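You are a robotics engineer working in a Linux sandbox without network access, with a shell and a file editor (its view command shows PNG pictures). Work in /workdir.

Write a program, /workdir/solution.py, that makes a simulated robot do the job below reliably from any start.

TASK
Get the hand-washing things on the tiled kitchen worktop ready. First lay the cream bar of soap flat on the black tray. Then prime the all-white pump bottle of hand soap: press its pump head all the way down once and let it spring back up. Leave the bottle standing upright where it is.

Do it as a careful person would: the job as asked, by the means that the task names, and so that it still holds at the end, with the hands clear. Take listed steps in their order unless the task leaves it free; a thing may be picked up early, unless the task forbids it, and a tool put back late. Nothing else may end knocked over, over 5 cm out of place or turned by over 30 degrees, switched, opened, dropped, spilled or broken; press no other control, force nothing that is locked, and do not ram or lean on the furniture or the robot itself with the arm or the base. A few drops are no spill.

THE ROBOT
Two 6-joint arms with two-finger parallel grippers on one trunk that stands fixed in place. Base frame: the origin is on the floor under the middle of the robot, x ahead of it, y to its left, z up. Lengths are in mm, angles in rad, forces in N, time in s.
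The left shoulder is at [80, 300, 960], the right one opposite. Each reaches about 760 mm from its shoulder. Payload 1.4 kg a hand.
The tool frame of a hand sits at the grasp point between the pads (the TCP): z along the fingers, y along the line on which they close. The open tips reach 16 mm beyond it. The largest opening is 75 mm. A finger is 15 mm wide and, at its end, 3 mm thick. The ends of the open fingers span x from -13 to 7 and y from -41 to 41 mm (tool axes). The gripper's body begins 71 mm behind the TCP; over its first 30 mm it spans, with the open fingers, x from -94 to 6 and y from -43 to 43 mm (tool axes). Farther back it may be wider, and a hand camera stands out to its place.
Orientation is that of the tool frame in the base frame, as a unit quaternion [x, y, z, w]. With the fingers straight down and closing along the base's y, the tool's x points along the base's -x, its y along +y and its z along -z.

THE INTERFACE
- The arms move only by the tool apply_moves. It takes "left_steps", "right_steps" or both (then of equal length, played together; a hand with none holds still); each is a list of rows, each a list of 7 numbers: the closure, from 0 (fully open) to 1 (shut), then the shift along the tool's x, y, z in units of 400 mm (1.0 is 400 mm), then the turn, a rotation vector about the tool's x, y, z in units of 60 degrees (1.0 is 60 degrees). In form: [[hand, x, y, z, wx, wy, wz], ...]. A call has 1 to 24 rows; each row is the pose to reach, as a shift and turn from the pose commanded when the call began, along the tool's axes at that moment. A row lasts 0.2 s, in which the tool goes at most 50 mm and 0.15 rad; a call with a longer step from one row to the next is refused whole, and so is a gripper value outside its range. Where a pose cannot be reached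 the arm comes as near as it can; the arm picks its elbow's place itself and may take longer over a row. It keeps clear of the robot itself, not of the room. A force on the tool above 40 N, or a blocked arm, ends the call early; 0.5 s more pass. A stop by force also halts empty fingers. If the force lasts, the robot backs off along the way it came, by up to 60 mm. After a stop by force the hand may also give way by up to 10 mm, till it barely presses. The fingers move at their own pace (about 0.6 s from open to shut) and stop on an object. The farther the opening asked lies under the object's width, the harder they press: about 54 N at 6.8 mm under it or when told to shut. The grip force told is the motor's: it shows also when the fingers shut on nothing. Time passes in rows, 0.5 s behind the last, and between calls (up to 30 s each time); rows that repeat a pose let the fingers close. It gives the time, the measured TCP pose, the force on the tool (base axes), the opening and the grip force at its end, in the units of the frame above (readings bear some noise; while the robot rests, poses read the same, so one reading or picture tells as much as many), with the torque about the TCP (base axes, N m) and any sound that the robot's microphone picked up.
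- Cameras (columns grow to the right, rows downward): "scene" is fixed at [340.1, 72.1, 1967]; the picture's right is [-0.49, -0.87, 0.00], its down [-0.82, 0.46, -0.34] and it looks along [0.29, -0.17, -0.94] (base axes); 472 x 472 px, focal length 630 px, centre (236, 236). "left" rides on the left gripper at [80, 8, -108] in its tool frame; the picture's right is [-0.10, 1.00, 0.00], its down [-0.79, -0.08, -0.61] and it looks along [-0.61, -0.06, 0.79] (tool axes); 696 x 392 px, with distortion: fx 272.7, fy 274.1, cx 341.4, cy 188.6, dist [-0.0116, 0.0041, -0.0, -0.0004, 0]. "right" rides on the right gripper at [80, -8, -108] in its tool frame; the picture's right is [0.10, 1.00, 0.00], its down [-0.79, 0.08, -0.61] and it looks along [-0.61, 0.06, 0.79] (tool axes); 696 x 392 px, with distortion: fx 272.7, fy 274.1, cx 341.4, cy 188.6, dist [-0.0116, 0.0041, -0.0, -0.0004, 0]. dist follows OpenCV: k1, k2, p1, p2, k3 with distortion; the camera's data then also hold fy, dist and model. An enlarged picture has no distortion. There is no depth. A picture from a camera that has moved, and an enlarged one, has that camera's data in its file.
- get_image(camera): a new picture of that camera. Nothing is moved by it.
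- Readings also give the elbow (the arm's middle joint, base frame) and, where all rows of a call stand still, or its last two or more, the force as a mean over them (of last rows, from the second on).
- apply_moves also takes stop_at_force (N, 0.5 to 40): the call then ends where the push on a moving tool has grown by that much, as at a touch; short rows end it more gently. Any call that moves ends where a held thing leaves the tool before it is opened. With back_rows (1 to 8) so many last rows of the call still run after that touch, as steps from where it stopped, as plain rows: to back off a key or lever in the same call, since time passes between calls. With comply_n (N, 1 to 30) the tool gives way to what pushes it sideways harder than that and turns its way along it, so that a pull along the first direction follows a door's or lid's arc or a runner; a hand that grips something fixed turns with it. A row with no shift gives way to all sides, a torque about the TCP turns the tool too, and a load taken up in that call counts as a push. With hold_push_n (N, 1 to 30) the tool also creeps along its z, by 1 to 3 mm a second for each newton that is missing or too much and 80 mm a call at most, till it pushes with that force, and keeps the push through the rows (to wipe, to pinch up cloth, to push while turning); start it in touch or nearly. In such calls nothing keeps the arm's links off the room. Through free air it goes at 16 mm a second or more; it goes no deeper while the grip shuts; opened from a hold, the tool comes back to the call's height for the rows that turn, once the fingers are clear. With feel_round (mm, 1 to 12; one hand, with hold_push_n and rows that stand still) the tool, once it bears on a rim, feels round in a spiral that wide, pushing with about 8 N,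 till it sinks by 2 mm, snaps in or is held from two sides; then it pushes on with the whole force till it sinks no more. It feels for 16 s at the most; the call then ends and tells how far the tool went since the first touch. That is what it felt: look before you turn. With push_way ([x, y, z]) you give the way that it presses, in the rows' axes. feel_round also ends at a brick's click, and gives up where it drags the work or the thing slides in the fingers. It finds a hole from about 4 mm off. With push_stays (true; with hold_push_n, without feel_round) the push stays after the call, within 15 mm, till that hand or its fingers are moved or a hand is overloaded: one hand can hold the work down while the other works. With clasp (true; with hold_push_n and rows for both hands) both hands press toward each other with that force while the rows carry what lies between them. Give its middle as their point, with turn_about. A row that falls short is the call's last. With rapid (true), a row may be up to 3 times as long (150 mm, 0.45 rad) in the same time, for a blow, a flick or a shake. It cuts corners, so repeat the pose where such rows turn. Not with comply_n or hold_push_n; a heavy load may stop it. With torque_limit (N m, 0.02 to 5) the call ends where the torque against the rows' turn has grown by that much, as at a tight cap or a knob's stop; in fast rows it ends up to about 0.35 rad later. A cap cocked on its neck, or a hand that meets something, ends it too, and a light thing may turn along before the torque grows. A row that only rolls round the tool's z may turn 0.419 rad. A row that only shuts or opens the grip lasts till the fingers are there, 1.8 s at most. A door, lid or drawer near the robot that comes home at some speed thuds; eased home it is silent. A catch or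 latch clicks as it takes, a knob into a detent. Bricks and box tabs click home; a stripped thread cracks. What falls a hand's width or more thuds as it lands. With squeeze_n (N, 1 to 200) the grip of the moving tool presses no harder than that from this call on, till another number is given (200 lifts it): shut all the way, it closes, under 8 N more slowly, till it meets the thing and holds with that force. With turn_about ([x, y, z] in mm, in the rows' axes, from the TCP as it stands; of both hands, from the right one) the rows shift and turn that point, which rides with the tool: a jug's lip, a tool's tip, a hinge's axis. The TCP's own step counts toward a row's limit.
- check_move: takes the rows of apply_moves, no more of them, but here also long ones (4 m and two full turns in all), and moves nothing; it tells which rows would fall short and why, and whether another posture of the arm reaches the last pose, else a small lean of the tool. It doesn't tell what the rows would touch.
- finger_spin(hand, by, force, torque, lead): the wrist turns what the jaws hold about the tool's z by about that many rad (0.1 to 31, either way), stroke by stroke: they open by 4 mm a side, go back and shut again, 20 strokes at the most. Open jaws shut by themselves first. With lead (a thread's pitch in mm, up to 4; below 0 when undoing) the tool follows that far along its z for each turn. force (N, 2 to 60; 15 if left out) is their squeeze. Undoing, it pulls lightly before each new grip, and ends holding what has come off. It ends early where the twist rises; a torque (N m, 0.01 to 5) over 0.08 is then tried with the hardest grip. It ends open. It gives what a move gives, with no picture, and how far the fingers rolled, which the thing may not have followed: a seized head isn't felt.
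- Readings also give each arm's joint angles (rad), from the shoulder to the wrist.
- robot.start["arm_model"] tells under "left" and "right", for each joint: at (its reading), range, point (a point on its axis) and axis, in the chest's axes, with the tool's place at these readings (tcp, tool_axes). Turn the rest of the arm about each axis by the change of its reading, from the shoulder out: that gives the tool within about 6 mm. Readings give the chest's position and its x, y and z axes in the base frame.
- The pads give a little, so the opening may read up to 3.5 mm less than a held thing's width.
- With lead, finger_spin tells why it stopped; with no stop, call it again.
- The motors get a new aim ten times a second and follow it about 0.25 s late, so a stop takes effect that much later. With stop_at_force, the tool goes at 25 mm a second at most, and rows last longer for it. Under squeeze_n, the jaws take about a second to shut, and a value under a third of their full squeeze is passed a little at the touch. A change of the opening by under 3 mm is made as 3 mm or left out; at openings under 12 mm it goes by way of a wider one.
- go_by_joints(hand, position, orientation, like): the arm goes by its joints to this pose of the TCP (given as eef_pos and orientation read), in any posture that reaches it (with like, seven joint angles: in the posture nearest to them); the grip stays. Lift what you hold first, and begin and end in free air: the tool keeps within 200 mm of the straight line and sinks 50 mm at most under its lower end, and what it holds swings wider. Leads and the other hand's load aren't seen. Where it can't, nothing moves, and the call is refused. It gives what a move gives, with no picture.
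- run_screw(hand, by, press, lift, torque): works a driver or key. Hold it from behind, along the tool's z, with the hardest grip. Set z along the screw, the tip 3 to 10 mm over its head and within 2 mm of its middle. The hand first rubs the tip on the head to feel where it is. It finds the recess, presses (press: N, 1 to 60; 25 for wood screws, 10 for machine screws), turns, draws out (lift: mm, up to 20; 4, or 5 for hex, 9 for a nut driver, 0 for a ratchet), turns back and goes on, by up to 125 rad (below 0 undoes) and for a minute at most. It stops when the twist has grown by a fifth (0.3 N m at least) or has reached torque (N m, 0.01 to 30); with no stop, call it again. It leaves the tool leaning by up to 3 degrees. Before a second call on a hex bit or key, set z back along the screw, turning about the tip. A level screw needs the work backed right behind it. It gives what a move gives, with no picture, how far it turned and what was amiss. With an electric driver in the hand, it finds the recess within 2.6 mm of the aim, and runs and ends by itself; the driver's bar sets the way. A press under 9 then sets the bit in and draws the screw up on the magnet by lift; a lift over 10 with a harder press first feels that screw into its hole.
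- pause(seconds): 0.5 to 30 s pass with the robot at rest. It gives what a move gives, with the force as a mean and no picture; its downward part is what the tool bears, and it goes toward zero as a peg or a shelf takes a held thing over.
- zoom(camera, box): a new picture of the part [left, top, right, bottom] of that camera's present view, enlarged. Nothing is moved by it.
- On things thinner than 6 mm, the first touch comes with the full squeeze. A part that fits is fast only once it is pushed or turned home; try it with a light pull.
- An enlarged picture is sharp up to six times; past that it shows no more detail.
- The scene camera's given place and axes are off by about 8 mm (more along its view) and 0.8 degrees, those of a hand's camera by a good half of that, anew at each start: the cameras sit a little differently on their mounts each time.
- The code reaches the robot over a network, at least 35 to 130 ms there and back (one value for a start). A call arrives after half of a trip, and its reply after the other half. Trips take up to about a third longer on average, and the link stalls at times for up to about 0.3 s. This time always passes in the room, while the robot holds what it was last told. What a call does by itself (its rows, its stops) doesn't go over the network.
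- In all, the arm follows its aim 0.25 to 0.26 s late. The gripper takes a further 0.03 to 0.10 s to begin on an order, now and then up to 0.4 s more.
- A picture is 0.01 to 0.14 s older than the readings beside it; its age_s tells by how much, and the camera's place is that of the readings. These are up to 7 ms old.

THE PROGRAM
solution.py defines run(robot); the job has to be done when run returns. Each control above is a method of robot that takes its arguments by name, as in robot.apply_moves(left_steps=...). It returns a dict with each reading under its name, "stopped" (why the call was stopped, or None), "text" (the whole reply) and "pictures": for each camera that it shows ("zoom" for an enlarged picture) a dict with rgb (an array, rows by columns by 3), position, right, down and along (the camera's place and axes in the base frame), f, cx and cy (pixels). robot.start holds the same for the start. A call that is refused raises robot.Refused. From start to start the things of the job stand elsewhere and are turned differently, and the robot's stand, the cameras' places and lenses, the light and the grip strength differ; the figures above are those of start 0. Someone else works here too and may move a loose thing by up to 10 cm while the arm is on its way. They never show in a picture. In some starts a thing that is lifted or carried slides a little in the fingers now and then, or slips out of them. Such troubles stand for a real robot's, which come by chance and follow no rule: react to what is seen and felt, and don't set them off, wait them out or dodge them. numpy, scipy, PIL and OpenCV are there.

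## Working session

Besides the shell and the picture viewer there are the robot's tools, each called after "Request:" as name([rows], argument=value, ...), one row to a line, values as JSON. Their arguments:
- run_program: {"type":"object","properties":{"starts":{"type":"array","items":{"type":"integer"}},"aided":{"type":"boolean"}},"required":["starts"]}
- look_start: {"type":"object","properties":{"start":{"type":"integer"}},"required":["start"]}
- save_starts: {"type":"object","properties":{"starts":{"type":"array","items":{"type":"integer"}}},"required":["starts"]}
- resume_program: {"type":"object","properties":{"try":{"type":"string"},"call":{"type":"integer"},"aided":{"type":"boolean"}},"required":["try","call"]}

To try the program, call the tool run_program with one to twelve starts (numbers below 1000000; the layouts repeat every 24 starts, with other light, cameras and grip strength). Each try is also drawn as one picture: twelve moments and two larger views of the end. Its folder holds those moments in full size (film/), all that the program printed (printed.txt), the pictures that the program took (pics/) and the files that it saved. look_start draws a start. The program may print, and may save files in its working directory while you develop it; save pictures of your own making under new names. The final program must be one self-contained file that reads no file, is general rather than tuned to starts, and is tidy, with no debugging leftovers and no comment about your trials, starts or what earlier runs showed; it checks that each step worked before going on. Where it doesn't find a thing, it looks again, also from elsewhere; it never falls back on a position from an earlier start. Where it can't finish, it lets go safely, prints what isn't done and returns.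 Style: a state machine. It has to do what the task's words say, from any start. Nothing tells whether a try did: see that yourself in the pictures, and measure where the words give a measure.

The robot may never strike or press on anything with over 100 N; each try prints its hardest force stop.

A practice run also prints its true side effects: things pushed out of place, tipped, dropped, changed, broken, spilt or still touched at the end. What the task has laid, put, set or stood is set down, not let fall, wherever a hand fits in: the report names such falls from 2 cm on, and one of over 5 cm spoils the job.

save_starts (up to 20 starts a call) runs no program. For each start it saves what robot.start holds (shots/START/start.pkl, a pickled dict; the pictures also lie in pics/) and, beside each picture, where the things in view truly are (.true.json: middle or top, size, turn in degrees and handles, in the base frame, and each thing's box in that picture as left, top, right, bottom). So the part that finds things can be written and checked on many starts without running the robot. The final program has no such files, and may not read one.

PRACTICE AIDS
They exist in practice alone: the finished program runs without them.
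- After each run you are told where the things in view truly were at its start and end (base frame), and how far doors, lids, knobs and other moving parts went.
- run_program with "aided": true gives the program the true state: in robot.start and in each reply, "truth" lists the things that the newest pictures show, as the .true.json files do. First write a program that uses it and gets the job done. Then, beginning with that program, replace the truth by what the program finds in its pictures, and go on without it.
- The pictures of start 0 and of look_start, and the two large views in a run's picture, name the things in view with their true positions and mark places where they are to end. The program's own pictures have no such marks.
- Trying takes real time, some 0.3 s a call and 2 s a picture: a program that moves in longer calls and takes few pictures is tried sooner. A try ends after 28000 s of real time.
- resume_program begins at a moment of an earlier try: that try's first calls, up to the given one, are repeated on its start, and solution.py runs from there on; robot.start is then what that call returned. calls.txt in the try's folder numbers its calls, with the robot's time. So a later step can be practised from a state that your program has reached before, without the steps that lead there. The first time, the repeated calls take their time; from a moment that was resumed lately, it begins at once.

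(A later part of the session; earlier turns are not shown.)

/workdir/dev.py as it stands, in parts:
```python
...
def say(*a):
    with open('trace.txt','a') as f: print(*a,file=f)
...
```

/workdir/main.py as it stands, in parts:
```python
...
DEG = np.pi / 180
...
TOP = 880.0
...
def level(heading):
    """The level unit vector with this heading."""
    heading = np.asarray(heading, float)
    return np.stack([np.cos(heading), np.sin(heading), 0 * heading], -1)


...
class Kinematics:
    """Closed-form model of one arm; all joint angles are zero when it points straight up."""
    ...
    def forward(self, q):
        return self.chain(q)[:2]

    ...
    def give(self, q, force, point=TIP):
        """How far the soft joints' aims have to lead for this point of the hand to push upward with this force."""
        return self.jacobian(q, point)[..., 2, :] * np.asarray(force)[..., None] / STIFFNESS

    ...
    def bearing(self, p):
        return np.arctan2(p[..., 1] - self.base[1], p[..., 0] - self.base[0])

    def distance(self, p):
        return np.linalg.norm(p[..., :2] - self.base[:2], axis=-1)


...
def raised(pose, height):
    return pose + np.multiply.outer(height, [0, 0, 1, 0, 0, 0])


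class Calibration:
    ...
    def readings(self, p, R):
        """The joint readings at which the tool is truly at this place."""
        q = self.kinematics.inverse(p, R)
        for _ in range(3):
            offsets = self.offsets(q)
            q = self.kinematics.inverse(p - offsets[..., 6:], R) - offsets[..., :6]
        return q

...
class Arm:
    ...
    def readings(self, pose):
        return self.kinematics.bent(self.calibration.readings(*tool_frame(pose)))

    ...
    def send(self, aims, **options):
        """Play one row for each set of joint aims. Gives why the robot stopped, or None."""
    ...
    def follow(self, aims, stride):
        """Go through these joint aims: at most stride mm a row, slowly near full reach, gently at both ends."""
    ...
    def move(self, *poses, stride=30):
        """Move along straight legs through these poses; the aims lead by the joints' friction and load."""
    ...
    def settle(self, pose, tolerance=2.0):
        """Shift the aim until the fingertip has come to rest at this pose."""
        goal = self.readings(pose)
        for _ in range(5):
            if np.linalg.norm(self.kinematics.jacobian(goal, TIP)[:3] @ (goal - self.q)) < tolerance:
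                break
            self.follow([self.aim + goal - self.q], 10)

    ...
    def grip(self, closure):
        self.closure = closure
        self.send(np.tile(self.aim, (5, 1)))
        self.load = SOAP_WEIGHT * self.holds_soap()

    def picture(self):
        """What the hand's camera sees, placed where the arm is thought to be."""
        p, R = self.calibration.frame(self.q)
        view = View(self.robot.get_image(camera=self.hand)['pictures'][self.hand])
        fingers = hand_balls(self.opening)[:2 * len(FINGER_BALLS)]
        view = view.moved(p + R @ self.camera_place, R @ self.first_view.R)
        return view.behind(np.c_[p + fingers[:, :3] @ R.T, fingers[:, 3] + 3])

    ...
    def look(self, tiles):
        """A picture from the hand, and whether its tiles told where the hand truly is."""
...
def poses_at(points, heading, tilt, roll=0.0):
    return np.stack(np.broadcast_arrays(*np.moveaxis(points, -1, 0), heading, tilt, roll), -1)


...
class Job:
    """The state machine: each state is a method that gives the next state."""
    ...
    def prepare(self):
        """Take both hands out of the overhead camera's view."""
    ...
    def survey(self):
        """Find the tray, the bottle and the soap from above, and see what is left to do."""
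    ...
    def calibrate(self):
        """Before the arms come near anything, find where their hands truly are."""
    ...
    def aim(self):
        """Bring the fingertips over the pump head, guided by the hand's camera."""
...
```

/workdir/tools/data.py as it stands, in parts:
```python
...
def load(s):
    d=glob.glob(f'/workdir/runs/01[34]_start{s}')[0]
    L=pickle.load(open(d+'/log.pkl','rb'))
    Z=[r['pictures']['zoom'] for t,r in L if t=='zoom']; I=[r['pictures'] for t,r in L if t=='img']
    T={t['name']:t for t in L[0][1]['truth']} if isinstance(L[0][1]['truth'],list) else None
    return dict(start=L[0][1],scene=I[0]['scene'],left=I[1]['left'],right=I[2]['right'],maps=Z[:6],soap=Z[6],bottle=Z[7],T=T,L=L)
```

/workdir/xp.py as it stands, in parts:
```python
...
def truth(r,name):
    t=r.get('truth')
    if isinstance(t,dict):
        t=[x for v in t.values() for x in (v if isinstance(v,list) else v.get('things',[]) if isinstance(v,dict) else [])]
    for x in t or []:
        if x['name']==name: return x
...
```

```bash
cd /workdir && for d in runs/030*; do echo $d; sed -n '/^tilt/,$p' $d/trace.txt | grep -v 'settle\|STOP'; done
```

```text
runs/030_start22
tilt 92.0 r 748.1681255124702
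touch None 65.8 pose [ 0.2 -1.4 -3.9 -0.1 -0.4 -0.2] F [4.8, 0.8, 4.1] None
     pump 1.6 0 [806.0, -185.0, 957.0]
RAMP s26 stopped in row 10 (right hand) 68.3 pose [-12.6  -2.   -3.3  -0.2   2.3  -0.1] F [-26.2, -4.1, -1.5] None
     pump 4.3 5 [812.0, -183.0, 959.0]
touch None 87.8 pose [  2.6   1.1 -10.3   0.1  -2.2  -0.4] F [-6.8, -1.1, 3.1] None
     pump 4.5 0 [807.0, -184.0, 957.0]
RAMP s26b stopped in row 10 (right hand) 90.3 pose [-7.7 -3.1 -0.7 -0.2  2.2 -0.1] F [-18.6, -3.6, 0.2] None
     pump -0.0 5 [812.0, -183.0, 959.0]
Traceback (most recent call last):
  File "/workdir/dev.py", line 69, in run
    try: (fn or main.run)(spy)
         ~~~~~~~~~~~~~~~~^^^^^
  File "solution.py", line 15, in exp
    self.follow([self.aim + goal - self.q], 10)
    ~~~~~~~~~~~^^^^^^^^^^^^^^^^^^^^^^^^^^^^^^^^
  File "/workdir/main.py", line 797, in follow
    raise Trouble(f'the {self.hand} arm {stopped}')
main.Trouble: the right arm stopped in row 13 (right hand): the arm was blocked; the commanded pose is now the measured one

runs/030_start3
tilt 82.0 r 584.8683271561321
touch None 73.9 pose [-0.8  0.6 -2.6  0.  -0.5  0.1] F [2.2, -0.4, 3.2] None
     pump 0.6 0 [647.0, -263.0, 957.0]
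RAMP s26 stopped in row 11 (right hand) 76.8 pose [ 2.5  0.9 -4.   0.   2.9  0.2] F [-5.7, -0.5, 2.3] None
     pump 1.1 0 [648.0, -263.0, 957.0]
touch None 88.8 pose [-4.3 -1.2 -4.4 -0.1 -3.1 -0.3] F [0.1, 0.3, 5.6] None
     pump 2.0 0 [647.0, -263.0, 957.0]
RAMP s26b stopped in row 12 (right hand) 91.8 pose [-14.2  -3.2 -26.3  -0.3  -4.5  -0.3] F [-6.9, -1.6, -0.7] None
     pump -0.0 2 [649.0, -263.0, 958.0]
touch None 107.9 pose [ -6.3  -3.  -26.2  -0.5  -6.3  -0.1] F [2.5, 0.3, 1.7] None
     pump -0.0 4 [652.0, -270.0, 959.0]
s30 row 1 steps farther than a row can; nothing moved
touch None 122.8 pose [-0.4 -2.3 -2.5 -0.2 -2.4 -0.4] F [2.2, 0.3, 3.7] None
     pump 1.0 0 [647.0, -271.0, 957.0]
RAMP h8 stopped in row 24 (right hand) 128.9 pose [ 0.6 -2.5  1.2 -0.2 -2.1 -0.7] F [-1.1, 0.3, -0.3] [1.13, 0.81, 8.61]
     pump 0.1 0 [647.0, -271.0, 957.0]
touch None 140.9 pose [-2.5 -0.7 -3.4 -0.1 -1.2 -0.1] F [-1.3, 0.3, 3.3] None
     pump 1.1 0 [647.0, -271.0, 957.0]
RAMP h12 stopped in row 24 (right hand) 146.9 pose [-2.4 -0.8 -0.  -0.   1.3 -0.2] F [-1.8, 0.5, -0.3] [0.03, 0.18, 11.39]
     pump 0.3 0 [647.0, -271.0, 957.0]
touch None 157.7 pose [-1.6 -0.6 -3.5 -0.1 -1.5 -0.1] F [1.1, 0.1, 5.2] None
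     pump 1.0 0 [647.0, -271.0, 957.0]
RAMP h17 stopped in row 24 (right hand) 163.7 pose [-2.2  0.3  2.4  0.1  2.2 -0.4] F [-6.6, 0.0, -0.5] [0.47, -0.18, 17.44]
     pump 1.0 0 [647.0, -271.0, 957.0]
touch None 174.9 pose [-2.2 -1.2 -4.7 -0.2 -2.2 -0.1] F [-5.4, 0.2, 3.2] None
     pump 1.6 0 [647.0, -271.0, 957.0]
RAMP h22 stopped in row 10 (right hand) 177.6 pose [-0.4 -0.7 -6.  -0.3  1.3 -0.3] F [-6.4, -0.5, 2.8] [8.26, 0.67, 22.58]
     pump 0.7 0 [647.0, -272.0, 957.0]
touch None 189.3 pose [-4.7 -1.4 -4.7 -0.2 -3.1 -0.1] F [-1.7, -0.3, 4.5] None
     pump 1.7 0 [647.0, -272.0, 957.0]
RAMP h35 stopped in row 11 (right hand) 192.1 pose [ -5.8  -0.2 -16.   -0.1  -1.8  -0.1] F [-2.8, -0.6, 0.0] None
     pump -0.0 5 [654.0, -271.0, 959.0]
```

```bash
cd /workdir && cat > solution.py <<'E'
import sys
sys.path.insert(0,'/workdir')
import dev,pickle,main
from main import *
def exp(robot):
    J=Job(robot); J.prepare(); J.survey(); J.calibrate(); J.aim()
    arm,(pose,head)=J.arm,J.goal; K=arm.kinematics
    pose=pose+np.r_[8*level(pose[3]),0,0,0]
    def show(tag):
        r=robot.last; f=r.get('right_mean force') or r['right_force']; st=r['stopped']
        arm.picture(); dev.say('M',tag,bool(st),np.round((arm.pose()-pose)*dev.P6,1)[[0,2,4]].tolist(),f,robot.truth['hand soap pump'].get('now'),robot.truth['hand soap bottle'].get('tilt'))
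    dev.say('tilt',pose[4]/DEG,'r',K.distance(head))
    arm.move(raised(pose,20),stride=10); arm.move(raised(pose,6),stride=5)
    resting=arm.readings(pose); arm.follow([resting+K.give(resting,-2.5)],8); show('touch')
    touch=arm.pose(); pt=np.array([7,0,0])
    def go(F,tag):
        F=np.array(F,float); sunk=arm.readings(raised(touch,-np.clip(F-3,0,13))); arm.send(sunk+K.give(sunk,-F,pt)); show(tag)
    for k in range(2):
        go([1.5,1.5,1.5,3.2,5,5,5,5],'up5'); go([7,9,9,9,7,5,5,5,5],'down5'); go([3,3,3,3],'down3')
    go([1.5],'off'); arm.move(raised(arm.pose(),30),stride=10)
def run(robot):
    dev.run(robot,exp)
E
```

```text
(no output)
```

Request:
run_program(starts=[2,3,26,27,50,51,74,75], aided=true)

```text
start 2: the program ran to its end; ended at 82 s after 68 calls; force stops 0; side effects: hand soap pump is still touched; picture: runs/031_start2/film.png
truly, at the start (base frame, mm): bar of soap middle [627.0, 86.0, 892.0], turned -134.0 degrees; tea tray top [636.0, -260.0, 886.0], turned -77.0 degrees; hand soap pump middle [646.0, -301.0, 1051.0], slid to -0.0 (shut 0.0, open 13.0); left burner knob middle [507.0, -430.0, 780.0], turned to -0.0 degrees (shut 0.0, open 150.0); lacquer tray middle [636.0, -260.0, 890.0], turned -77.0 degrees; rear burner knob middle [507.0, -430.0, 700.0], turned to 0.0 degrees (shut 0.0, open 150.0); hand soap bottle middle [647.0, -309.0, 957.0], turned -167.0 degrees; chopstick drawer middle [702.0, -61.0, 767.0], slid to 0.0 (shut 0.0, open 400.0); right sink cupboard door middle [523.0, 448.0, 505.0], turned to 0.0 degrees (shut 0.0, open 100.0); fish grill drawer middle [602.0, -655.0, 704.0], slid to 0.0 (shut 0.0, open 320.0)
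truly, at the end (base frame, mm): bar of soap middle [627.0, 86.0, 892.0], turned -134.0 degrees; tea tray top [636.0, -260.0, 886.0], turned -77.0 degrees; hand soap pump middle [646.0, -301.0, 1051.0], slid to -0.0 (shut 0.0, open 13.0); hand soap bottle middle [647.0, -309.0, 957.0], turned -167.0 degrees; lacquer tray middle [636.0, -260.0, 890.0], turned -77.0 degrees; chopstick drawer middle [702.0, -61.0, 767.0], slid to 0.0 (shut 0.0, open 400.0)
truly, parts that move: hand soap pump slides from 0 (shut) to 13 (open) mm: -0 at the start, -0 to 2.4 on the way, -0 at the end; left burner knob turns from 0 (shut) to 150 (open) degrees: -0 at the start, -0 to -0 on the way, -0 at the end; rear burner knob turns from 0 (shut) to 150 (open) degrees: 0 at the start, 0 to 0 on the way, 0 at the end; chopstick drawer slides from 0 (shut) to 400 (open) mm: 0 at the start, 0 to 0 on the way, 0 at the end; right sink cupboard door turns from 0 (shut) to 100 (open) degrees: 0 at the start, 0 to 0 on the way, 0 at the end; fish grill drawer slides from 0 (shut) to 320 (open) mm: 0 at the start, 0 to 0 on the way, 0 at the end
 self.robot.apply_moves(**{self.hand + '_steps': rows.tolist()}, **options)
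  File "/workdir/dev.py", line 14, in g
    r=f(**kw); s.n+=1; s.last=r
           ~~~~~~~~~~~~^^
Refused: row 1 steps farther than a row can; nothing moved

start 3: the program ran to its end; ended at 91 s after 75 calls; force stops 0; side effects: none; picture: runs/031_start3/film.png
truly, at the start (base frame, mm): bar of soap middle [633.0, 73.0, 892.0], turned 159.0 degrees; tea tray top [655.0, -214.0, 885.0], turned -99.0 degrees; hand soap pump middle [648.0, -255.0, 1050.0], slid to -0.0 (shut 0.0, open 13.0); left burner knob middle [507.0, -430.0, 780.0], turned to 0.0 degrees (shut 0.0, open 150.0); rear burner knob middle [507.0, -430.0, 700.0], turned to -0.0 degrees (shut 0.0, open 150.0); hand soap bottle middle [647.0, -263.0, 957.0], turned 171.0 degrees; lacquer tray middle [655.0, -214.0, 889.0], turned -99.0 degrees; chopstick drawer middle [702.0, -61.0, 767.0], slid to 0.0 (shut 0.0, open 400.0); right sink cupboard door middle [523.0, 448.0, 505.0], turned to 0.0 degrees (shut 0.0, open 100.0); fish grill drawer middle [602.0, -655.0, 704.0], slid to 0.0 (shut 0.0, open 320.0)
truly, at the end (base frame, mm): bar of soap middle [633.0, 73.0, 892.0], turned 159.0 degrees; tea tray top [655.0, -214.0, 885.0], turned -99.0 degrees; hand soap pump middle [648.0, -255.0, 1050.0], slid to -0.0 (shut 0.0, open 13.0); hand soap bottle middle [647.0, -263.0, 957.0], turned 171.0 degrees; lacquer tray middle [655.0, -214.0, 889.0], turned -99.0 degrees; left burner knob middle [507.0, -430.0, 780.0], turned to 0.0 degrees (shut 0.0, open 150.0); chopstick drawer middle [702.0, -61.0, 767.0], slid to 0.0 (shut 0.0, open 400.0); rear burner knob middle [507.0, -430.0, 700.0], turned to -0.0 degrees (shut 0.0, open 150.0)
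truly, parts that move: hand soap pump slides from 0 (shut) to 13 (open) mm: -0 at the start, -0 to 2.7 on the way, -0 at the end; left burner knob turns from 0 (shut) to 150 (open) degrees: 0 at the start, 0 to 0 on the way, 0 at the end; rear burner knob turns from 0 (shut) to 150 (open) degrees: -0 at the start, -0 to -0 on the way, -0 at the end; chopstick drawer slides from 0 (shut) to 400 (open) mm: 0 at the start, 0 to 0 on the way, 0 at the end; right sink cupboard door turns from 0 (shut) to 100 (open) degrees: 0 at the start, 0 to 0 on the way, 0 at the end; fish grill drawer slides from 0 (shut) to 320 (open) mm: 0 at the start, 0 to 0 on the way, 0 at the end

start 26: the program ran to its end; ended at 88 s after 74 calls; force stops 0; side effects: none; picture: runs/031_start26/film.png
truly, at the start (base frame, mm): bar of soap middle [627.0, 86.0, 892.0], turned -134.0 degrees; tea tray top [636.0, -260.0, 886.0], turned -77.0 degrees; hand soap pump middle [646.0, -301.0, 1051.0], slid to -0.0 (shut 0.0, open 13.0); left burner knob middle [507.0, -430.0, 780.0], turned to 0.0 degrees (shut 0.0, open 150.0); lacquer tray middle [636.0, -260.0, 890.0], turned -77.0 degrees; rear burner knob middle [507.0, -430.0, 700.0], turned to -0.0 degrees (shut 0.0, open 150.0); hand soap bottle middle [647.0, -309.0, 957.0], turned -167.0 degrees; chopstick drawer middle [702.0, -61.0, 767.0], slid to 0.0 (shut 0.0, open 400.0); right sink cupboard door middle [523.0, 448.0, 505.0], turned to 0.0 degrees (shut 0.0, open 100.0)
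truly, at the end (base frame, mm): bar of soap middle [627.0, 86.0, 892.0], turned -134.0 degrees; tea tray top [636.0, -260.0, 886.0], turned -77.0 degrees; hand soap pump middle [646.0, -301.0, 1051.0], slid to -0.0 (shut 0.0, open 13.0); hand soap bottle middle [647.0, -309.0, 957.0], turned -167.0 degrees; lacquer tray middle [636.0, -260.0, 890.0], turned -77.0 degrees; chopstick drawer middle [702.0, -61.0, 767.0], slid to 0.0 (shut 0.0, open 400.0); rear burner knob middle [507.0, -430.0, 700.0], turned to -0.0 degrees (shut 0.0, open 150.0)
truly, parts that move: hand soap pump slides from 0 (shut) to 13 (open) mm: -0 at the start, -0 to 3.7 on the way, -0 at the end; left burner knob turns from 0 (shut) to 150 (open) degrees: 0 at the start, 0 to 0 on the way, 0 at the end; rear burner knob turns from 0 (shut) to 150 (open) degrees: -0 at the start, -0 to -0 on the way, -0 at the end; chopstick drawer slides from 0 (shut) to 400 (open) mm: 0 at the start, 0 to 0 on the way, 0 at the end; right sink cupboard door turns from 0 (shut) to 100 (open) degrees: 0 at the start, 0 to 0 on the way, 0 at the end; fish grill drawer slides from 0 (shut) to 320 (open) mm: 0 at the start, 0 to 0 on the way, 0 at the end

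start 27: the program ran to its end; ended at 86 s after 71 calls; force stops 0; side effects: none; picture: runs/031_start27/film.png
truly, at the start (base frame, mm): bar of soap middle [633.0, 73.0, 892.0], turned 159.0 degrees; tea tray top [655.0, -214.0, 885.0], turned -99.0 degrees; hand soap pump middle [648.0, -255.0, 1050.0], slid to -0.0 (shut 0.0, open 13.0); left burner knob middle [507.0, -430.0, 780.0], turned to 0.0 degrees (shut 0.0, open 150.0); rear burner knob middle [507.0, -430.0, 700.0], turned to -0.0 degrees (shut 0.0, open 150.0); hand soap bottle middle [647.0, -263.0, 957.0], turned 171.0 degrees; lacquer tray middle [655.0, -214.0, 889.0], turned -99.0 degrees; chopstick drawer middle [702.0, -61.0, 767.0], slid to 0.0 (shut 0.0, open 400.0); right sink cupboard door middle [523.0, 448.0, 505.0], turned to 0.0 degrees (shut 0.0, open 100.0); fish grill drawer middle [602.0, -655.0, 704.0], slid to 0.0 (shut 0.0, open 320.0)
truly, at the end (base frame, mm): bar of soap middle [633.0, 73.0, 892.0], turned 159.0 degrees; tea tray top [655.0, -214.0, 885.0], turned -99.0 degrees; hand soap pump middle [648.0, -255.0, 1050.0], slid to -0.0 (shut 0.0, open 13.0); hand soap bottle middle [647.0, -263.0, 957.0], turned 171.0 degrees; lacquer tray middle [655.0, -214.0, 889.0], turned -99.0 degrees; left burner knob middle [507.0, -430.0, 780.0], turned to 0.0 degrees (shut 0.0, open 150.0); chopstick drawer middle [702.0, -61.0, 767.0], slid to 0.0 (shut 0.0, open 400.0)
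truly, parts that move: hand soap pump slides from 0 (shut) to 13 (open) mm: -0 at the start, -0 to 3.3 on the way, -0 at the end; left burner knob turns from 0 (shut) to 150 (open) degrees: 0 at the start, 0 to 0 on the way, 0 at the end; rear burner knob turns from 0 (shut) to 150 (open) degrees: -0 at the start, -0 to -0 on the way, -0 at the end; chopstick drawer slides from 0 (shut) to 400 (open) mm: 0 at the start, 0 to 0 on the way, 0 at the end; right sink cupboard door turns from 0 (shut) to 100 (open) degrees: 0 at the start, 0 to 0 on the way, 0 at the end; fish grill drawer slides from 0 (shut) to 320 (open) mm: 0 at the start, 0 to 0 on the way, 0 at the end

start 50: the program ran to its end; ended at 92 s after 76 calls; force stops 0; side effects: none; picture: runs/031_start50/film.png
truly, at the start (base frame, mm): bar of soap middle [627.0, 86.0, 892.0], turned -134.0 degrees; tea tray top [636.0, -260.0, 886.0], turned -77.0 degrees; hand soap pump middle [646.0, -301.0, 1051.0], slid to -0.0 (shut 0.0, open 13.0); left burner knob middle [507.0, -430.0, 780.0], turned to 0.0 degrees (shut 0.0, open 150.0); lacquer tray middle [636.0, -260.0, 890.0], turned -77.0 degrees; rear burner knob middle [507.0, -430.0, 700.0], turned to 0.0 degrees (shut 0.0, open 150.0); hand soap bottle middle [647.0, -309.0, 957.0], turned -167.0 degrees; chopstick drawer middle [702.0, -61.0, 767.0], slid to 0.0 (shut 0.0, open 400.0); right sink cupboard door middle [523.0, 448.0, 505.0], turned to 0.0 degrees (shut 0.0, open 100.0); fish grill drawer middle [602.0, -655.0, 704.0], slid to 0.0 (shut 0.0, open 320.0)
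truly, at the end (base frame, mm): bar of soap middle [627.0, 86.0, 892.0], turned -134.0 degrees; tea tray top [636.0, -260.0, 886.0], turned -77.0 degrees; hand soap pump middle [646.0, -301.0, 1051.0], slid to -0.0 (shut 0.0, open 13.0); hand soap bottle middle [647.0, -309.0, 957.0], turned -167.0 degrees; lacquer tray middle [636.0, -260.0, 890.0], turned -77.0 degrees; left burner knob middle [507.0, -430.0, 780.0], turned to 0.0 degrees (shut 0.0, open 150.0); chopstick drawer middle [702.0, -61.0, 767.0], slid to 0.0 (shut 0.0, open 400.0); rear burner knob middle [507.0, -430.0, 700.0], turned to 0.0 degrees (shut 0.0, open 150.0)
truly, parts that move: hand soap pump slides from 0 (shut) to 13 (open) mm: -0 at the start, -0 to 3.2 on the way, -0 at the end; left burner knob turns from 0 (shut) to 150 (open) degrees: 0 at the start, 0 to 0 on the way, 0 at the end; rear burner knob turns from 0 (shut) to 150 (open) degrees: 0 at the start, 0 to 0 on the way, 0 at the end; chopstick drawer slides from 0 (shut) to 400 (open) mm: 0 at the start, 0 to 0 on the way, 0 at the end; right sink cupboard door turns from 0 (shut) to 100 (open) degrees: 0 at the start, 0 to 0 on the way, 0 at the end; fish grill drawer slides from 0 (shut) to 320 (open) mm: 0 at the start, 0 to 0 on the way, 0 at the end; right burner knob turns from 0 (shut) to 150 (open) degrees: 0 at the start, 0 to 0 on the way, 0 at the end; fish grill knob turns from 0 (shut) to 150 (open) degrees: -0 at the start, -0 to -0 on the way, -0 at the end

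start 51: the program ran to its end; ended at 92 s after 77 calls; force stops 0; side effects: none; picture: runs/031_start51/film.png
truly, at the start (base frame, mm): bar of soap middle [633.0, 73.0, 892.0], turned 159.0 degrees; tea tray top [655.0, -214.0, 885.0], turned -99.0 degrees; hand soap pump middle [648.0, -255.0, 1050.0], slid to -0.0 (shut 0.0, open 13.0); left burner knob middle [507.0, -430.0, 780.0], turned to -0.0 degrees (shut 0.0, open 150.0); rear burner knob middle [507.0, -430.0, 700.0], turned to -0.0 degrees (shut 0.0, open 150.0); hand soap bottle middle [647.0, -263.0, 957.0], turned 171.0 degrees; lacquer tray middle [655.0, -214.0, 889.0], turned -99.0 degrees; chopstick drawer middle [702.0, -61.0, 767.0], slid to 0.0 (shut 0.0, open 400.0); right sink cupboard door middle [523.0, 448.0, 505.0], turned to 0.0 degrees (shut 0.0, open 100.0); fish grill drawer middle [602.0, -655.0, 704.0], slid to 0.0 (shut 0.0, open 320.0)
truly, at the end (base frame, mm): bar of soap middle [633.0, 73.0, 892.0], turned 159.0 degrees; tea tray top [655.0, -214.0, 885.0], turned -99.0 degrees; hand soap pump middle [648.0, -255.0, 1050.0], slid to -0.0 (shut 0.0, open 13.0); hand soap bottle middle [647.0, -263.0, 957.0], turned 171.0 degrees; lacquer tray middle [655.0, -214.0, 889.0], turned -99.0 degrees; left burner knob middle [507.0, -430.0, 780.0], turned to -0.0 degrees (shut 0.0, open 150.0); chopstick drawer middle [702.0, -61.0, 767.0], slid to 0.0 (shut 0.0, open 400.0); rear burner knob middle [507.0, -430.0, 700.0], turned to -0.0 degrees (shut 0.0, open 150.0)
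truly, parts that move: hand soap pump slides from 0 (shut) to 13 (open) mm: -0 at the start, -0 to 3.5 on the way, -0 at the end; left burner knob turns from 0 (shut) to 150 (open) degrees: -0 at the start, -0 to -0 on the way, -0 at the end; rear burner knob turns from 0 (shut) to 150 (open) degrees: -0 at the start, -0 to -0 on the way, -0 at the end; chopstick drawer slides from 0 (shut) to 400 (open) mm: 0 at the start, 0 to 0 on the way, 0 at the end; right sink cupboard door turns from 0 (shut) to 100 (open) degrees: 0 at the start, 0 to 0 on the way, 0 at the end; fish grill drawer slides from 0 (shut) to 320 (open) mm: 0 at the start, 0 to 0 on the way, 0 at the end

start 74: the program ran to its end; ended at 80 s after 66 calls; force stops 0; side effects: hand soap pump is still touched; picture: runs/031_start74/film.png
truly, at the start (base frame, mm): bar of soap middle [627.0, 86.0, 892.0], turned -134.0 degrees; tea tray top [636.0, -260.0, 886.0], turned -77.0 degrees; hand soap pump middle [646.0, -301.0, 1051.0], slid to -0.0 (shut 0.0, open 13.0); left burner knob middle [507.0, -430.0, 780.0], turned to -0.0 degrees (shut 0.0, open 150.0); lacquer tray middle [636.0, -260.0, 890.0], turned -77.0 degrees; rear burner knob middle [507.0, -430.0, 700.0], turned to 0.0 degrees (shut 0.0, open 150.0); hand soap bottle middle [647.0, -309.0, 957.0], turned -167.0 degrees; chopstick drawer middle [702.0, -61.0, 767.0], slid to 0.0 (shut 0.0, open 400.0); right sink cupboard door middle [523.0, 448.0, 505.0], turned to 0.0 degrees (shut 0.0, open 100.0); fish grill drawer middle [602.0, -655.0, 704.0], slid to 0.0 (shut 0.0, open 320.0)
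truly, at the end (base frame, mm): bar of soap middle [627.0, 86.0, 892.0], turned -134.0 degrees; tea tray top [636.0, -260.0, 886.0], turned -77.0 degrees; hand soap pump middle [646.0, -301.0, 1051.0], slid to -0.0 (shut 0.0, open 13.0); hand soap bottle middle [647.0, -309.0, 957.0], turned -167.0 degrees; lacquer tray middle [636.0, -260.0, 890.0], turned -77.0 degrees; left burner knob middle [507.0, -430.0, 780.0], turned to -0.0 degrees (shut 0.0, open 150.0); chopstick drawer middle [702.0, -61.0, 767.0], slid to 0.0 (shut 0.0, open 400.0); rear burner knob middle [507.0, -430.0, 700.0], turned to 0.0 degrees (shut 0.0, open 150.0)
truly, parts that move: hand soap pump slides from 0 (shut) to 13 (open) mm: -0 at the start, -0 to 3 on the way, -0 at the end; left burner knob turns from 0 (shut) to 150 (open) degrees: -0 at the start, -0 to -0 on the way, -0 at the end; rear burner knob turns from 0 (shut) to 150 (open) degrees: 0 at the start, 0 to 0 on the way, 0 at the end; chopstick drawer slides from 0 (shut) to 400 (open) mm: 0 at the start, 0 to 0 on the way, 0 at the end; right sink cupboard door turns from 0 (shut) to 100 (open) degrees: 0 at the start, 0 to 0 on the way, 0 at the end; fish grill drawer slides from 0 (shut) to 320 (open) mm: 0 at the start, 0 to 0 on the way, 0 at the end
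 self.robot.apply_moves(**{self.hand + '_steps': rows.tolist()}, **options)
  File "/workdir/dev.py", line 14, in g
    r=f(**kw); s.n+=1; s.last=r
           ~~~~~~~~~~~~^^
Refused: row 1 steps farther than a row can; nothing moved

start 75: the program ran to its end; ended at 83 s after 70 calls; force stops 0; side effects: none; picture: runs/031_start75/film.png
truly, at the start (base frame, mm): bar of soap middle [633.0, 73.0, 892.0], turned 159.0 degrees; tea tray top [655.0, -214.0, 885.0], turned -99.0 degrees; hand soap pump middle [648.0, -255.0, 1050.0], slid to -0.0 (shut 0.0, open 13.0); left burner knob middle [507.0, -430.0, 780.0], turned to 0.0 degrees (shut 0.0, open 150.0); rear burner knob middle [507.0, -430.0, 700.0], turned to 0.0 degrees (shut 0.0, open 150.0); hand soap bottle middle [647.0, -263.0, 957.0], turned 171.0 degrees; lacquer tray middle [655.0, -214.0, 889.0], turned -99.0 degrees; chopstick drawer middle [702.0, -61.0, 767.0], slid to 0.0 (shut 0.0, open 400.0); right sink cupboard door middle [523.0, 448.0, 505.0], turned to 0.0 degrees (shut 0.0, open 100.0); fish grill drawer middle [602.0, -655.0, 704.0], slid to 0.0 (shut 0.0, open 320.0)
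truly, at the end (base frame, mm): bar of soap middle [626.0, 124.0, 892.0], turned 162.0 degrees; tea tray top [655.0, -214.0, 885.0], turned -99.0 degrees; hand soap pump middle [648.0, -255.0, 1050.0], slid to -0.0 (shut 0.0, open 13.0); hand soap bottle middle [647.0, -263.0, 957.0], turned 171.0 degrees; lacquer tray middle [655.0, -214.0, 889.0], turned -99.0 degrees; left burner knob middle [507.0, -430.0, 780.0], turned to 0.0 degrees (shut 0.0, open 150.0); chopstick drawer middle [702.0, -61.0, 767.0], slid to 0.0 (shut 0.0, open 400.0); rear burner knob middle [507.0, -430.0, 700.0], turned to 0.0 degrees (shut 0.0, open 150.0)
truly, parts that move: hand soap pump slides from 0 (shut) to 13 (open) mm: -0 at the start, -0 to 3.1 on the way, -0 at the end; left burner knob turns from 0 (shut) to 150 (open) degrees: 0 at the start, 0 to 0 on the way, 0 at the end; rear burner knob turns from 0 (shut) to 150 (open) degrees: 0 at the start, 0 to 0 on the way, 0 at the end; chopstick drawer slides from 0 (shut) to 400 (open) mm: 0 at the start, 0 to 0 on the way, 0 at the end; right sink cupboard door turns from 0 (shut) to 100 (open) degrees: 0 at the start, 0 to 0 on the way, 0 at the end; fish grill drawer slides from 0 (shut) to 320 (open) mm: 0 at the start, 0 to 0 on the way, 0 at the end
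```

```bash
cd /workdir && for d in runs/031*; do echo $d; grep '^M\|^tilt\|Trouble\|Error' $d/trace.txt | cut -c1-110; done
```

```text
runs/031_start2
tilt 82.0 r 590.5547154333065
M touch False [-0.8, -4.7, -0.8] [-1.2, -0.5, 2.0] 0.8 0
M up5 False [-1.4, -6.7, -1.0] [0.81, 0.13, 5.39] 2.4 0
M down5 True [1.6, 1.7, 1.5] [-1.07, -0.03, 3.94] -0.0 0
M down3 False [-0.6, -6.2, -0.8] [1.22, 0.17, 2.35] 1.7 0
M up5 True [0.9, 0.5, 0.4] [0.92, -0.29, 5.61] -0.0 0
runs/031_start26
tilt 82.0 r 582.6158423488523
M touch False [-0.0, -3.4, -0.4] [0.3, 0.0, 2.3] 1.1 0
M up5 False [-0.8, -5.9, -1.0] [0.75, 0.0, 4.67] 2.7 0
M down5 False [0.6, -7.5, -0.3] [-2.57, 0.24, 3.07] 3.7 0
M down3 False [1.3, -5.1, -0.0] [-1.3, 0.34, 1.44] 2.2 1
M up5 False [0.4, -7.8, -0.7] [-2.55, 0.23, 4.54] 3.4 0
M down5 False [0.4, -8.0, -0.6] [0.49, 0.0, 4.48] 3.7 0
M down3 False [1.2, -5.3, -0.4] [-2.38, 0.05, 1.49] 2.1 1
M off False [1.8, -3.3, -0.0] [-3.7, 0.3, 0.8] 0.9 1
runs/031_start27
tilt 82.0 r 567.449874304151
M touch False [-0.7, -3.3, -0.7] [2.7, -0.1, 2.3] 0.7 0
M up5 False [-1.4, -7.3, -0.8] [2.61, 0.45, 5.96] 2.6 0
M down5 False [-0.8, -7.3, -0.5] [1.23, 0.11, 4.24] 3.3 0
M down3 False [-0.2, -5.0, -0.5] [-1.3, 0.44, 0.97] 1.9 0
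M up5 False [-1.2, -7.5, -1.1] [2.35, -0.02, 5.68] 3.0 0
M down5 False [-0.5, -7.7, -0.7] [-3.61, -0.13, 3.08] 3.2 0
M down3 False [-0.1, -4.1, -0.7] [-0.42, -0.34, 1.95] 1.4 0
M off False [0.2, -3.3, -0.5] [0.1, 0.2, 1.6] 0.7 0
runs/031_start3
tilt 82.0 r 580.4423132019236
M touch False [-0.5, -1.8, -0.5] [2.1, -0.4, 3.5] 0.7 0
M up5 False [-1.3, -4.5, -0.6] [3.52, -0.06, 5.5] 1.9 0
M down5 False [-0.8, -5.2, -0.4] [2.47, 0.3, 4.77] 2.1 0
M down3 False [-0.4, -3.5, -0.4] [-0.46, -0.06, 0.99] 1.4 0
M up5 False [-0.9, -5.4, -0.4] [1.77, 0.14, 4.99] 2.0 0
M down5 False [-0.2, -4.9, -0.1] [0.07, -0.02, 3.16] 2.7 0
M down3 False [-0.1, -2.7, -0.0] [-3.5, -0.32, 0.59] 1.2 0
M off False [0.5, -0.8, -0.2] [3.8, -0.7, 2.4] 0.1 0
runs/031_start50
tilt 82.0 r 581.253533893425
M touch False [-0.8, -2.4, -0.6] [0.9, 0.0, 3.1] 0.6 0
M up5 False [-1.4, -6.3, -1.0] [-0.65, 0.08, 4.76] 2.5 0
M down5 True [2.1, 3.5, 1.4] [-2.15, 0.19, 2.88] -0.0 0
M down3 False [-0.6, -3.9, -0.6] [0.87, 0.01, 2.31] 2.1 0
M up5 False [-1.5, -7.0, -0.9] [3.62, 0.27, 5.29] 3.2 0
M down5 True [1.4, 2.1, 1.1] [1.61, 0.19, 4.08] -0.0 0
M down3 False [-0.8, -4.6, -0.6] [0.43, 0.13, 2.13] 1.7 0
M off False [-0.4, -3.1, -0.3] [1.3, 0.2, 1.3] 1.1 0
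runs/031_start51
tilt 82.0 r 573.0659524922547
M touch False [-0.2, -2.9, -0.6] [2.4, -0.4, 4.1] 0.6 0
M up5 False [-1.0, -5.3, -0.9] [-0.44, 0.42, 4.56] 2.6 0
M down5 False [0.1, -7.1, -0.5] [-1.79, -0.05, 3.39] 3.5 0
M down3 False [0.3, -4.7, -0.2] [-1.3, 0.14, 1.31] 2.0 0
M up5 False [-0.4, -6.1, -0.8] [0.01, -0.05, 5.1] 2.8 0
M down5 False [0.6, -7.3, -0.5] [-0.45, 0.12, 4.18] 3.5 0
M down3 False [0.8, -4.6, 0.0] [-0.94, 0.24, 1.48] 2.0 0
M off False [0.9, -2.7, 0.2] [-1.5, -0.3, 0.0] 0.7 0
runs/031_start74
tilt 82.0 r 594.1114709324042
M touch False [0.5, -0.2, -0.2] [1.9, 0.2, 2.1] 1.2 0
M up5 False [-0.2, -2.4, -0.5] [1.24, 0.05, 5.98] 3.0 0
M down5 True [2.5, 3.8, 1.7] [-0.68, -0.67, 4.56] -0.0 0
M down3 False [1.2, -0.5, -0.1] [-0.79, -0.03, 2.61] 1.9 0
M up5 True [3.1, 5.2, 1.2] [0.28, -0.15, 4.57] -0.0 0
runs/031_start75
tilt 82.0 r 603.9685298600444
M touch False [0.1, -4.0, -0.6] [0.8, 0.6, 3.0] 0.7 0
M up5 False [-0.3, -5.5, -0.7] [1.6, -0.01, 5.55] 2.0 0
M down5 False [0.8, -6.1, -0.2] [-3.02, -0.38, 2.99] 2.5 0
M down3 False [1.1, -4.7, -0.4] [-2.81, -0.4, 0.99] 1.2 0
M up5 False [0.3, -6.6, -1.0] [1.23, -0.12, 5.6] 2.5 0
M down5 False [0.6, -7.1, 0.0] [0.04, -0.11, 3.31] 3.1 0
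M down3 False [0.1, -5.0, 0.0] [-0.38, 0.05, 0.83] 1.4 0
M off False [0.7, -2.8, 0.0] [-3.5, -0.3, -1.1] 0.6 0
```

```bash
cd /workdir && cat > solution.py <<'E'
import sys
sys.path.insert(0,'/workdir')
import dev,pickle,main
from main import *
def exp(robot):
    J=Job(robot); J.prepare(); J.survey(); J.calibrate()
    arm=J.arm=J.arms[0]; K=arm.kinematics; arm.grip(1)
    for xy,tilt in (((565,160),0),((640,165),25),((640,165),45)):
        p=np.r_[xy,TOP]; pose=poses_at(p,K.bearing(p),tilt*DEG)
        arm.move(raised(pose,70),stride=20); arm.look(J.tiles)
        lo,hi=14,34
        for it in range(4):
            top=(lo+hi)/2
            arm.move(raised(pose,25),stride=10); arm.settle(raised(pose,20),3); arm.move(raised(pose,6),stride=5)
            resting=arm.readings(pose); arm.follow([resting+K.give(resting,-2.5)],8)
            q=arm.q.copy(); F=np.minimum(2.5+3*np.arange(1,25),top); aims=q+K.give(q,-F); n=(F<top).sum()+1
            st=arm.send(aims); r=robot.last; row=int(st.split('row ')[1].split()[0]) if st else 0
            dev.say('M',tilt,round(K.distance(p)),'top',top,'at',n,'row',row,(st or '')[28:70],r.get('left_mean force'),np.round(aims[-1]-q,3)[1:4].tolist(),round(np.linalg.norm(K.forward(aims[-1])[0]-K.forward(q)[0])))
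            if 0<row<24: hi=top
            else: lo=top
            arm.move(raised(arm.pose(),25),stride=10)
def run(robot):
    dev.run(robot,exp)
E
```

```text
(no output)
```

Request:
run_program(starts=[3], aided=true)

```text
start 3: the program ran to its end; ended at 336 s after 143 calls; force stops 0; side effects: none; picture: runs/032_start3/film.png
truly, at the start (base frame, mm): bar of soap middle [633.0, 73.0, 892.0], turned 159.0 degrees; tea tray top [655.0, -214.0, 885.0], turned -99.0 degrees; hand soap pump middle [648.0, -255.0, 1050.0], slid to -0.0 (shut 0.0, open 13.0); left burner knob middle [507.0, -430.0, 780.0], turned to 0.0 degrees (shut 0.0, open 150.0); rear burner knob middle [507.0, -430.0, 700.0], turned to -0.0 degrees (shut 0.0, open 150.0); hand soap bottle middle [647.0, -263.0, 957.0], turned 171.0 degrees; lacquer tray middle [655.0, -214.0, 889.0], turned -99.0 degrees; chopstick drawer middle [702.0, -61.0, 767.0], slid to 0.0 (shut 0.0, open 400.0); right sink cupboard door middle [523.0, 448.0, 505.0], turned to 0.0 degrees (shut 0.0, open 100.0); fish grill drawer middle [602.0, -655.0, 704.0], slid to 0.0 (shut 0.0, open 320.0)
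truly, at the end (base frame, mm): bar of soap middle [633.0, 73.0, 892.0], turned 159.0 degrees; tea tray top [655.0, -214.0, 885.0], turned -99.0 degrees; hand soap pump middle [648.0, -255.0, 1050.0], slid to -0.0 (shut 0.0, open 13.0); left burner knob middle [507.0, -430.0, 780.0], turned to 0.0 degrees (shut 0.0, open 150.0); chopstick drawer middle [702.0, -61.0, 767.0], slid to 0.0 (shut 0.0, open 400.0); hand soap bottle middle [647.0, -263.0, 957.0], turned 171.0 degrees; lacquer tray middle [655.0, -214.0, 889.0], turned -99.0 degrees; rear burner knob middle [507.0, -430.0, 700.0], turned to -0.0 degrees (shut 0.0, open 150.0); drain strainer middle [875.0, 420.0, 661.0], turned -180.0 degrees
truly, parts that move: hand soap pump slides from 0 (shut) to 13 (open) mm: -0 at the start, -0 to -0 on the way, -0 at the end; left burner knob turns from 0 (shut) to 150 (open) degrees: 0 at the start, 0 to 0 on the way, 0 at the end; rear burner knob turns from 0 (shut) to 150 (open) degrees: -0 at the start, -0 to -0 on the way, -0 at the end; chopstick drawer slides from 0 (shut) to 400 (open) mm: 0 at the start, 0 to 0 on the way, 0 at the end; right sink cupboard door turns from 0 (shut) to 100 (open) degrees: 0 at the start, 0 to 0 on the way, 0 at the end; fish grill drawer slides from 0 (shut) to 320 (open) mm: 0 at the start, 0 to 0 on the way, 0 at the end
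```

```bash
cd /workdir && for d in runs/032*; do echo $d; grep '^M\|^tilt\|Trouble\|Error' $d/trace.txt | cut -c1-190; done
```

```text
runs/032_start3
M 0 524 top 24.0 at 8 row 0  [-2.47, -0.87, 17.32] [0.135, 0.066, -0.064] 78
M 0 524 top 29.0 at 9 row 0  [-0.77, -1.21, 21.96] [0.162, 0.079, -0.087] 93
M 0 524 top 31.5 at 10 row 0  [-5.94, 0.04, 22.49] [0.177, 0.086, -0.087] 102
M 0 524 top 32.75 at 11 row 0  [-3.03, -0.54, 24.74] [0.183, 0.09, -0.093] 105
M 25 595 top 24.0 at 8 row 0  [-2.7, -0.72, 15.62] [0.166, 0.098, 0.187] 144
M 25 595 top 29.0 at 9 row 0  [0.49, -1.1, 21.31] [0.201, 0.118, 0.221] 169
M 25 595 top 31.5 at 10 row 0  [-3.67, 0.03, 22.22] [0.218, 0.129, 0.249] 185
M 25 595 top 32.75 at 11 row 24 ): the arm was blocked (hand on something  [0.53, -0.83, 24.28] [0.227, 0.134, 0.256] 190
M 45 595 top 24.0 at 8 row 24 ): the arm was blocked (hand on something  [1.21, -0.05, 21.53] [0.172, 0.117, 0.34] 199
M 45 595 top 29.0 at 9 row 11 ): the arm was blocked (hand on something  [7.19, -1.51, 25.94] [0.207, 0.14, 0.402] 232
M 45 595 top 26.5 at 8 row 11 ): the arm was blocked (hand on something  [7.78, -2.09, 25.25] [0.187, 0.127, 0.355] 209
M 45 595 top 25.25 at 8 row 24 ): the arm was blocked (hand on something  [7.42, -1.77, 23.82] [0.179, 0.121, 0.343] 202
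```

```bash
cd /workdir/tools && cat > blk.py <<'E'
import sys,pickle,glob
sys.path.insert(0,'/workdir')
import numpy as np, main
from main import *
np.set_printoptions(precision=3,suppress=True,linewidth=200)
L=pickle.load(open(glob.glob(f'/workdir/runs/{sys.argv[1]}/log.pkl')[0],'rb'))
K={h:Kinematics(L[0][1],h) for h in('left','right')}
t=0
for e in L:
    if e[0]=='call' and 'clock' in e[3]: t0,t,last=t,e[3]['clock'],e
    if e[0]=='send' and len(e[4])>=int(sys.argv[2]):
        _,h,q0,a0,aims,q,st=e
        k=K[h]; lead=k.forward(aims[-1])[0]-k.forward(q)[0]
        if np.linalg.norm(lead)<30: continue
        print('%.1fs'%(t-t0),(st or '')[11:18],'p0',k.forward(q0)[0].round(0),'moved',(k.forward(q)[0]-k.forward(q0)[0]).round(0),'dq',(q-q0)[1:4],'err',(aims[-1]-q)[1:4],lead.round(0),last[3].get(h+'_mean force'),[x for x in last[3]['text'].split('\n') if 'reach' in x or 'short' in x])
E
python3 blk.py '032*' 24; python3 blk.py '031*_start50' 4;  python3 blk.py '031*_start26' 4
```

```text
5.4s  p0 [518. 191. 897.] moved [ 1.  2. -2.] dq [-0.013  0.033 -0.025] err [ 0.148  0.033 -0.039] [-14.  -1. -75.] [-2.47, -0.87, 17.32] []
5.4s  p0 [516. 192. 898.] moved [ 1.  3. -3.] dq [-0.015  0.042 -0.03 ] err [ 0.177  0.037 -0.057] [-15.  -3. -89.] [-0.77, -1.21, 21.96] []
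5.4s  p0 [519. 191. 898.] moved [ 1.  3. -4.] dq [-0.001  0.018 -0.014] err [ 0.178  0.068 -0.073] [-19.  -1. -96.] [-5.94, 0.04, 22.49] []
5.4s  p0 [517. 190. 898.] moved [ 0.  2. -4.] dq [ 0.005  0.007 -0.007] err [ 0.178  0.083 -0.086] [ -19.    1. -100.] [-3.03, -0.54, 24.74] []
5.4s  p0 [619. 194. 905.] moved [ -7.   7. -13.] dq [-0.007  0.053 -0.009] err [0.173 0.045 0.196] [ -79.    8. -102.] [-2.7, -0.72, 15.62] []
5.4s  p0 [615. 217. 941.] moved [  0. -19. -12.] dq [ 0.045 -0.042  0.012] err [ 0.087 -0.075  0.069] [-11. -19. -28.] None []
5.4s  p0 [619. 195. 904.] moved [ -8.   8. -14.] dq [-0.007  0.058 -0.008] err [0.208 0.06  0.229] [ -97.   10. -118.] [0.49, -1.1, 21.31] []
5.4s  p0 [620. 195. 907.] moved [-10.  11. -18.] dq [0.019 0.016 0.033] err [0.199 0.113 0.216] [-107.   10. -123.] [-3.67, 0.03, 22.22] []
5.9s row 24  p0 [619. 196. 906.] moved [-0.  5. -9.] dq [0.015 0.002 0.   ] err [0.212 0.132 0.256] [-122.   16. -136.] [0.53, -0.83, 24.28] []
6.0s row 24  p0 [630. 174. 896.] moved [ 3. -2.  2.] dq [-0.014  0.039 -0.063] err [0.186 0.078 0.403] [-140.   32. -143.] [1.21, -0.05, 21.53] []
2.8s row 11  p0 [628. 173. 895.] moved [ 7. -3.  4.] dq [-0.015  0.04  -0.08 ] err [0.222 0.1   0.482] [-174.   39. -161.] [7.19, -1.51, 25.94] []
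2.7s row 11  p0 [624. 174. 894.] moved [ 8. -2.  5.] dq [-0.018  0.042 -0.085] err [0.205 0.085 0.44 ] [-155.   34. -150.] [7.78, -2.09, 25.25] []
5.9s row 24  p0 [625. 173. 895.] moved [ 2. -1.  1.] dq [-0.018  0.047 -0.065] err [0.197 0.074 0.408] [-143.   32. -143.] [7.42, -1.77, 23.82] []
2.2s  p0 [ 658. -308. 1047.] moved [-1. -1. -4.] dq [ 0.002  0.007 -0.003] err [0.036 0.028 0.108] [-15.   1. -56.] [-0.65, 0.08, 4.76] []
2.9s row 9 ( p0 [ 657. -309. 1043.] moved [4. 1. 9.] dq [ 0.001  0.001 -0.044] err [0.035 0.027 0.152] [-19.  -0. -65.] [-2.15, 0.19, 2.88] []
1.5s  p0 [ 661. -307. 1052.] moved [-3.  0. -7.] dq [-0.001 -0.005  0.042] err [0.02  0.015 0.072] [ -9.  -0. -34.] [0.87, 0.01, 2.31] []
2.2s  p0 [ 658. -307. 1046.] moved [-1. -0. -3.] dq [ 0.     0.009 -0.005] err [0.036 0.023 0.115] [-15.  -0. -56.] [3.62, 0.27, 5.29] []
2.9s row 9 ( p0 [ 657. -308. 1043.] moved [ 3. -0.  8.] dq [ 0.    -0.002 -0.033] err [0.036 0.025 0.148] [-18.   0. -64.] [1.61, 0.19, 4.08] []
1.5s  p0 [ 660. -308. 1051.] moved [-2. -1. -6.] dq [ 0.    -0.003  0.033] err [0.02  0.011 0.077] [ -8.   1. -33.] [0.43, 0.13, 2.13] []
2.3s  p0 [ 662. -306. 1046.] moved [-1.  1. -2.] dq [0.    0.001 0.008] err [0.038 0.034 0.097] [-15.  -0. -58.] [0.75, 0.0, 4.67] []
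2.5s  p0 [ 661. -305. 1044.] moved [ 2. -1. -2.] dq [ 0.006  0.009 -0.026] err [0.032 0.025 0.123] [-17.   0. -56.] [-2.57, 0.24, 3.07] []
1.5s  p0 [ 663. -306. 1042.] moved [ 1. -0.  2.] dq [ 0.    -0.005  0.   ] err [0.016 0.013 0.085] [-10.   0. -34.] [-1.3, 0.34, 1.44] []
2.3s  p0 [ 664. -306. 1044.] moved [-1.  1. -2.] dq [0.    0.    0.011] err [0.032 0.03  0.112] [-16.  -1. -56.] [-2.55, 0.23, 4.54] []
2.5s  p0 [ 663. -304. 1042.] moved [-0. -1. -0.] dq [ 0.     0.003 -0.005] err [0.032 0.027 0.117] [-16.  -0. -56.] [0.49, 0.0, 4.48] []
1.5s  p0 [ 663. -305. 1041.] moved [ 1. -0.  3.] dq [ 0.    -0.008  0.005] err [0.016 0.018 0.074] [-10.  -0. -34.] [-2.38, 0.05, 1.49] []
```

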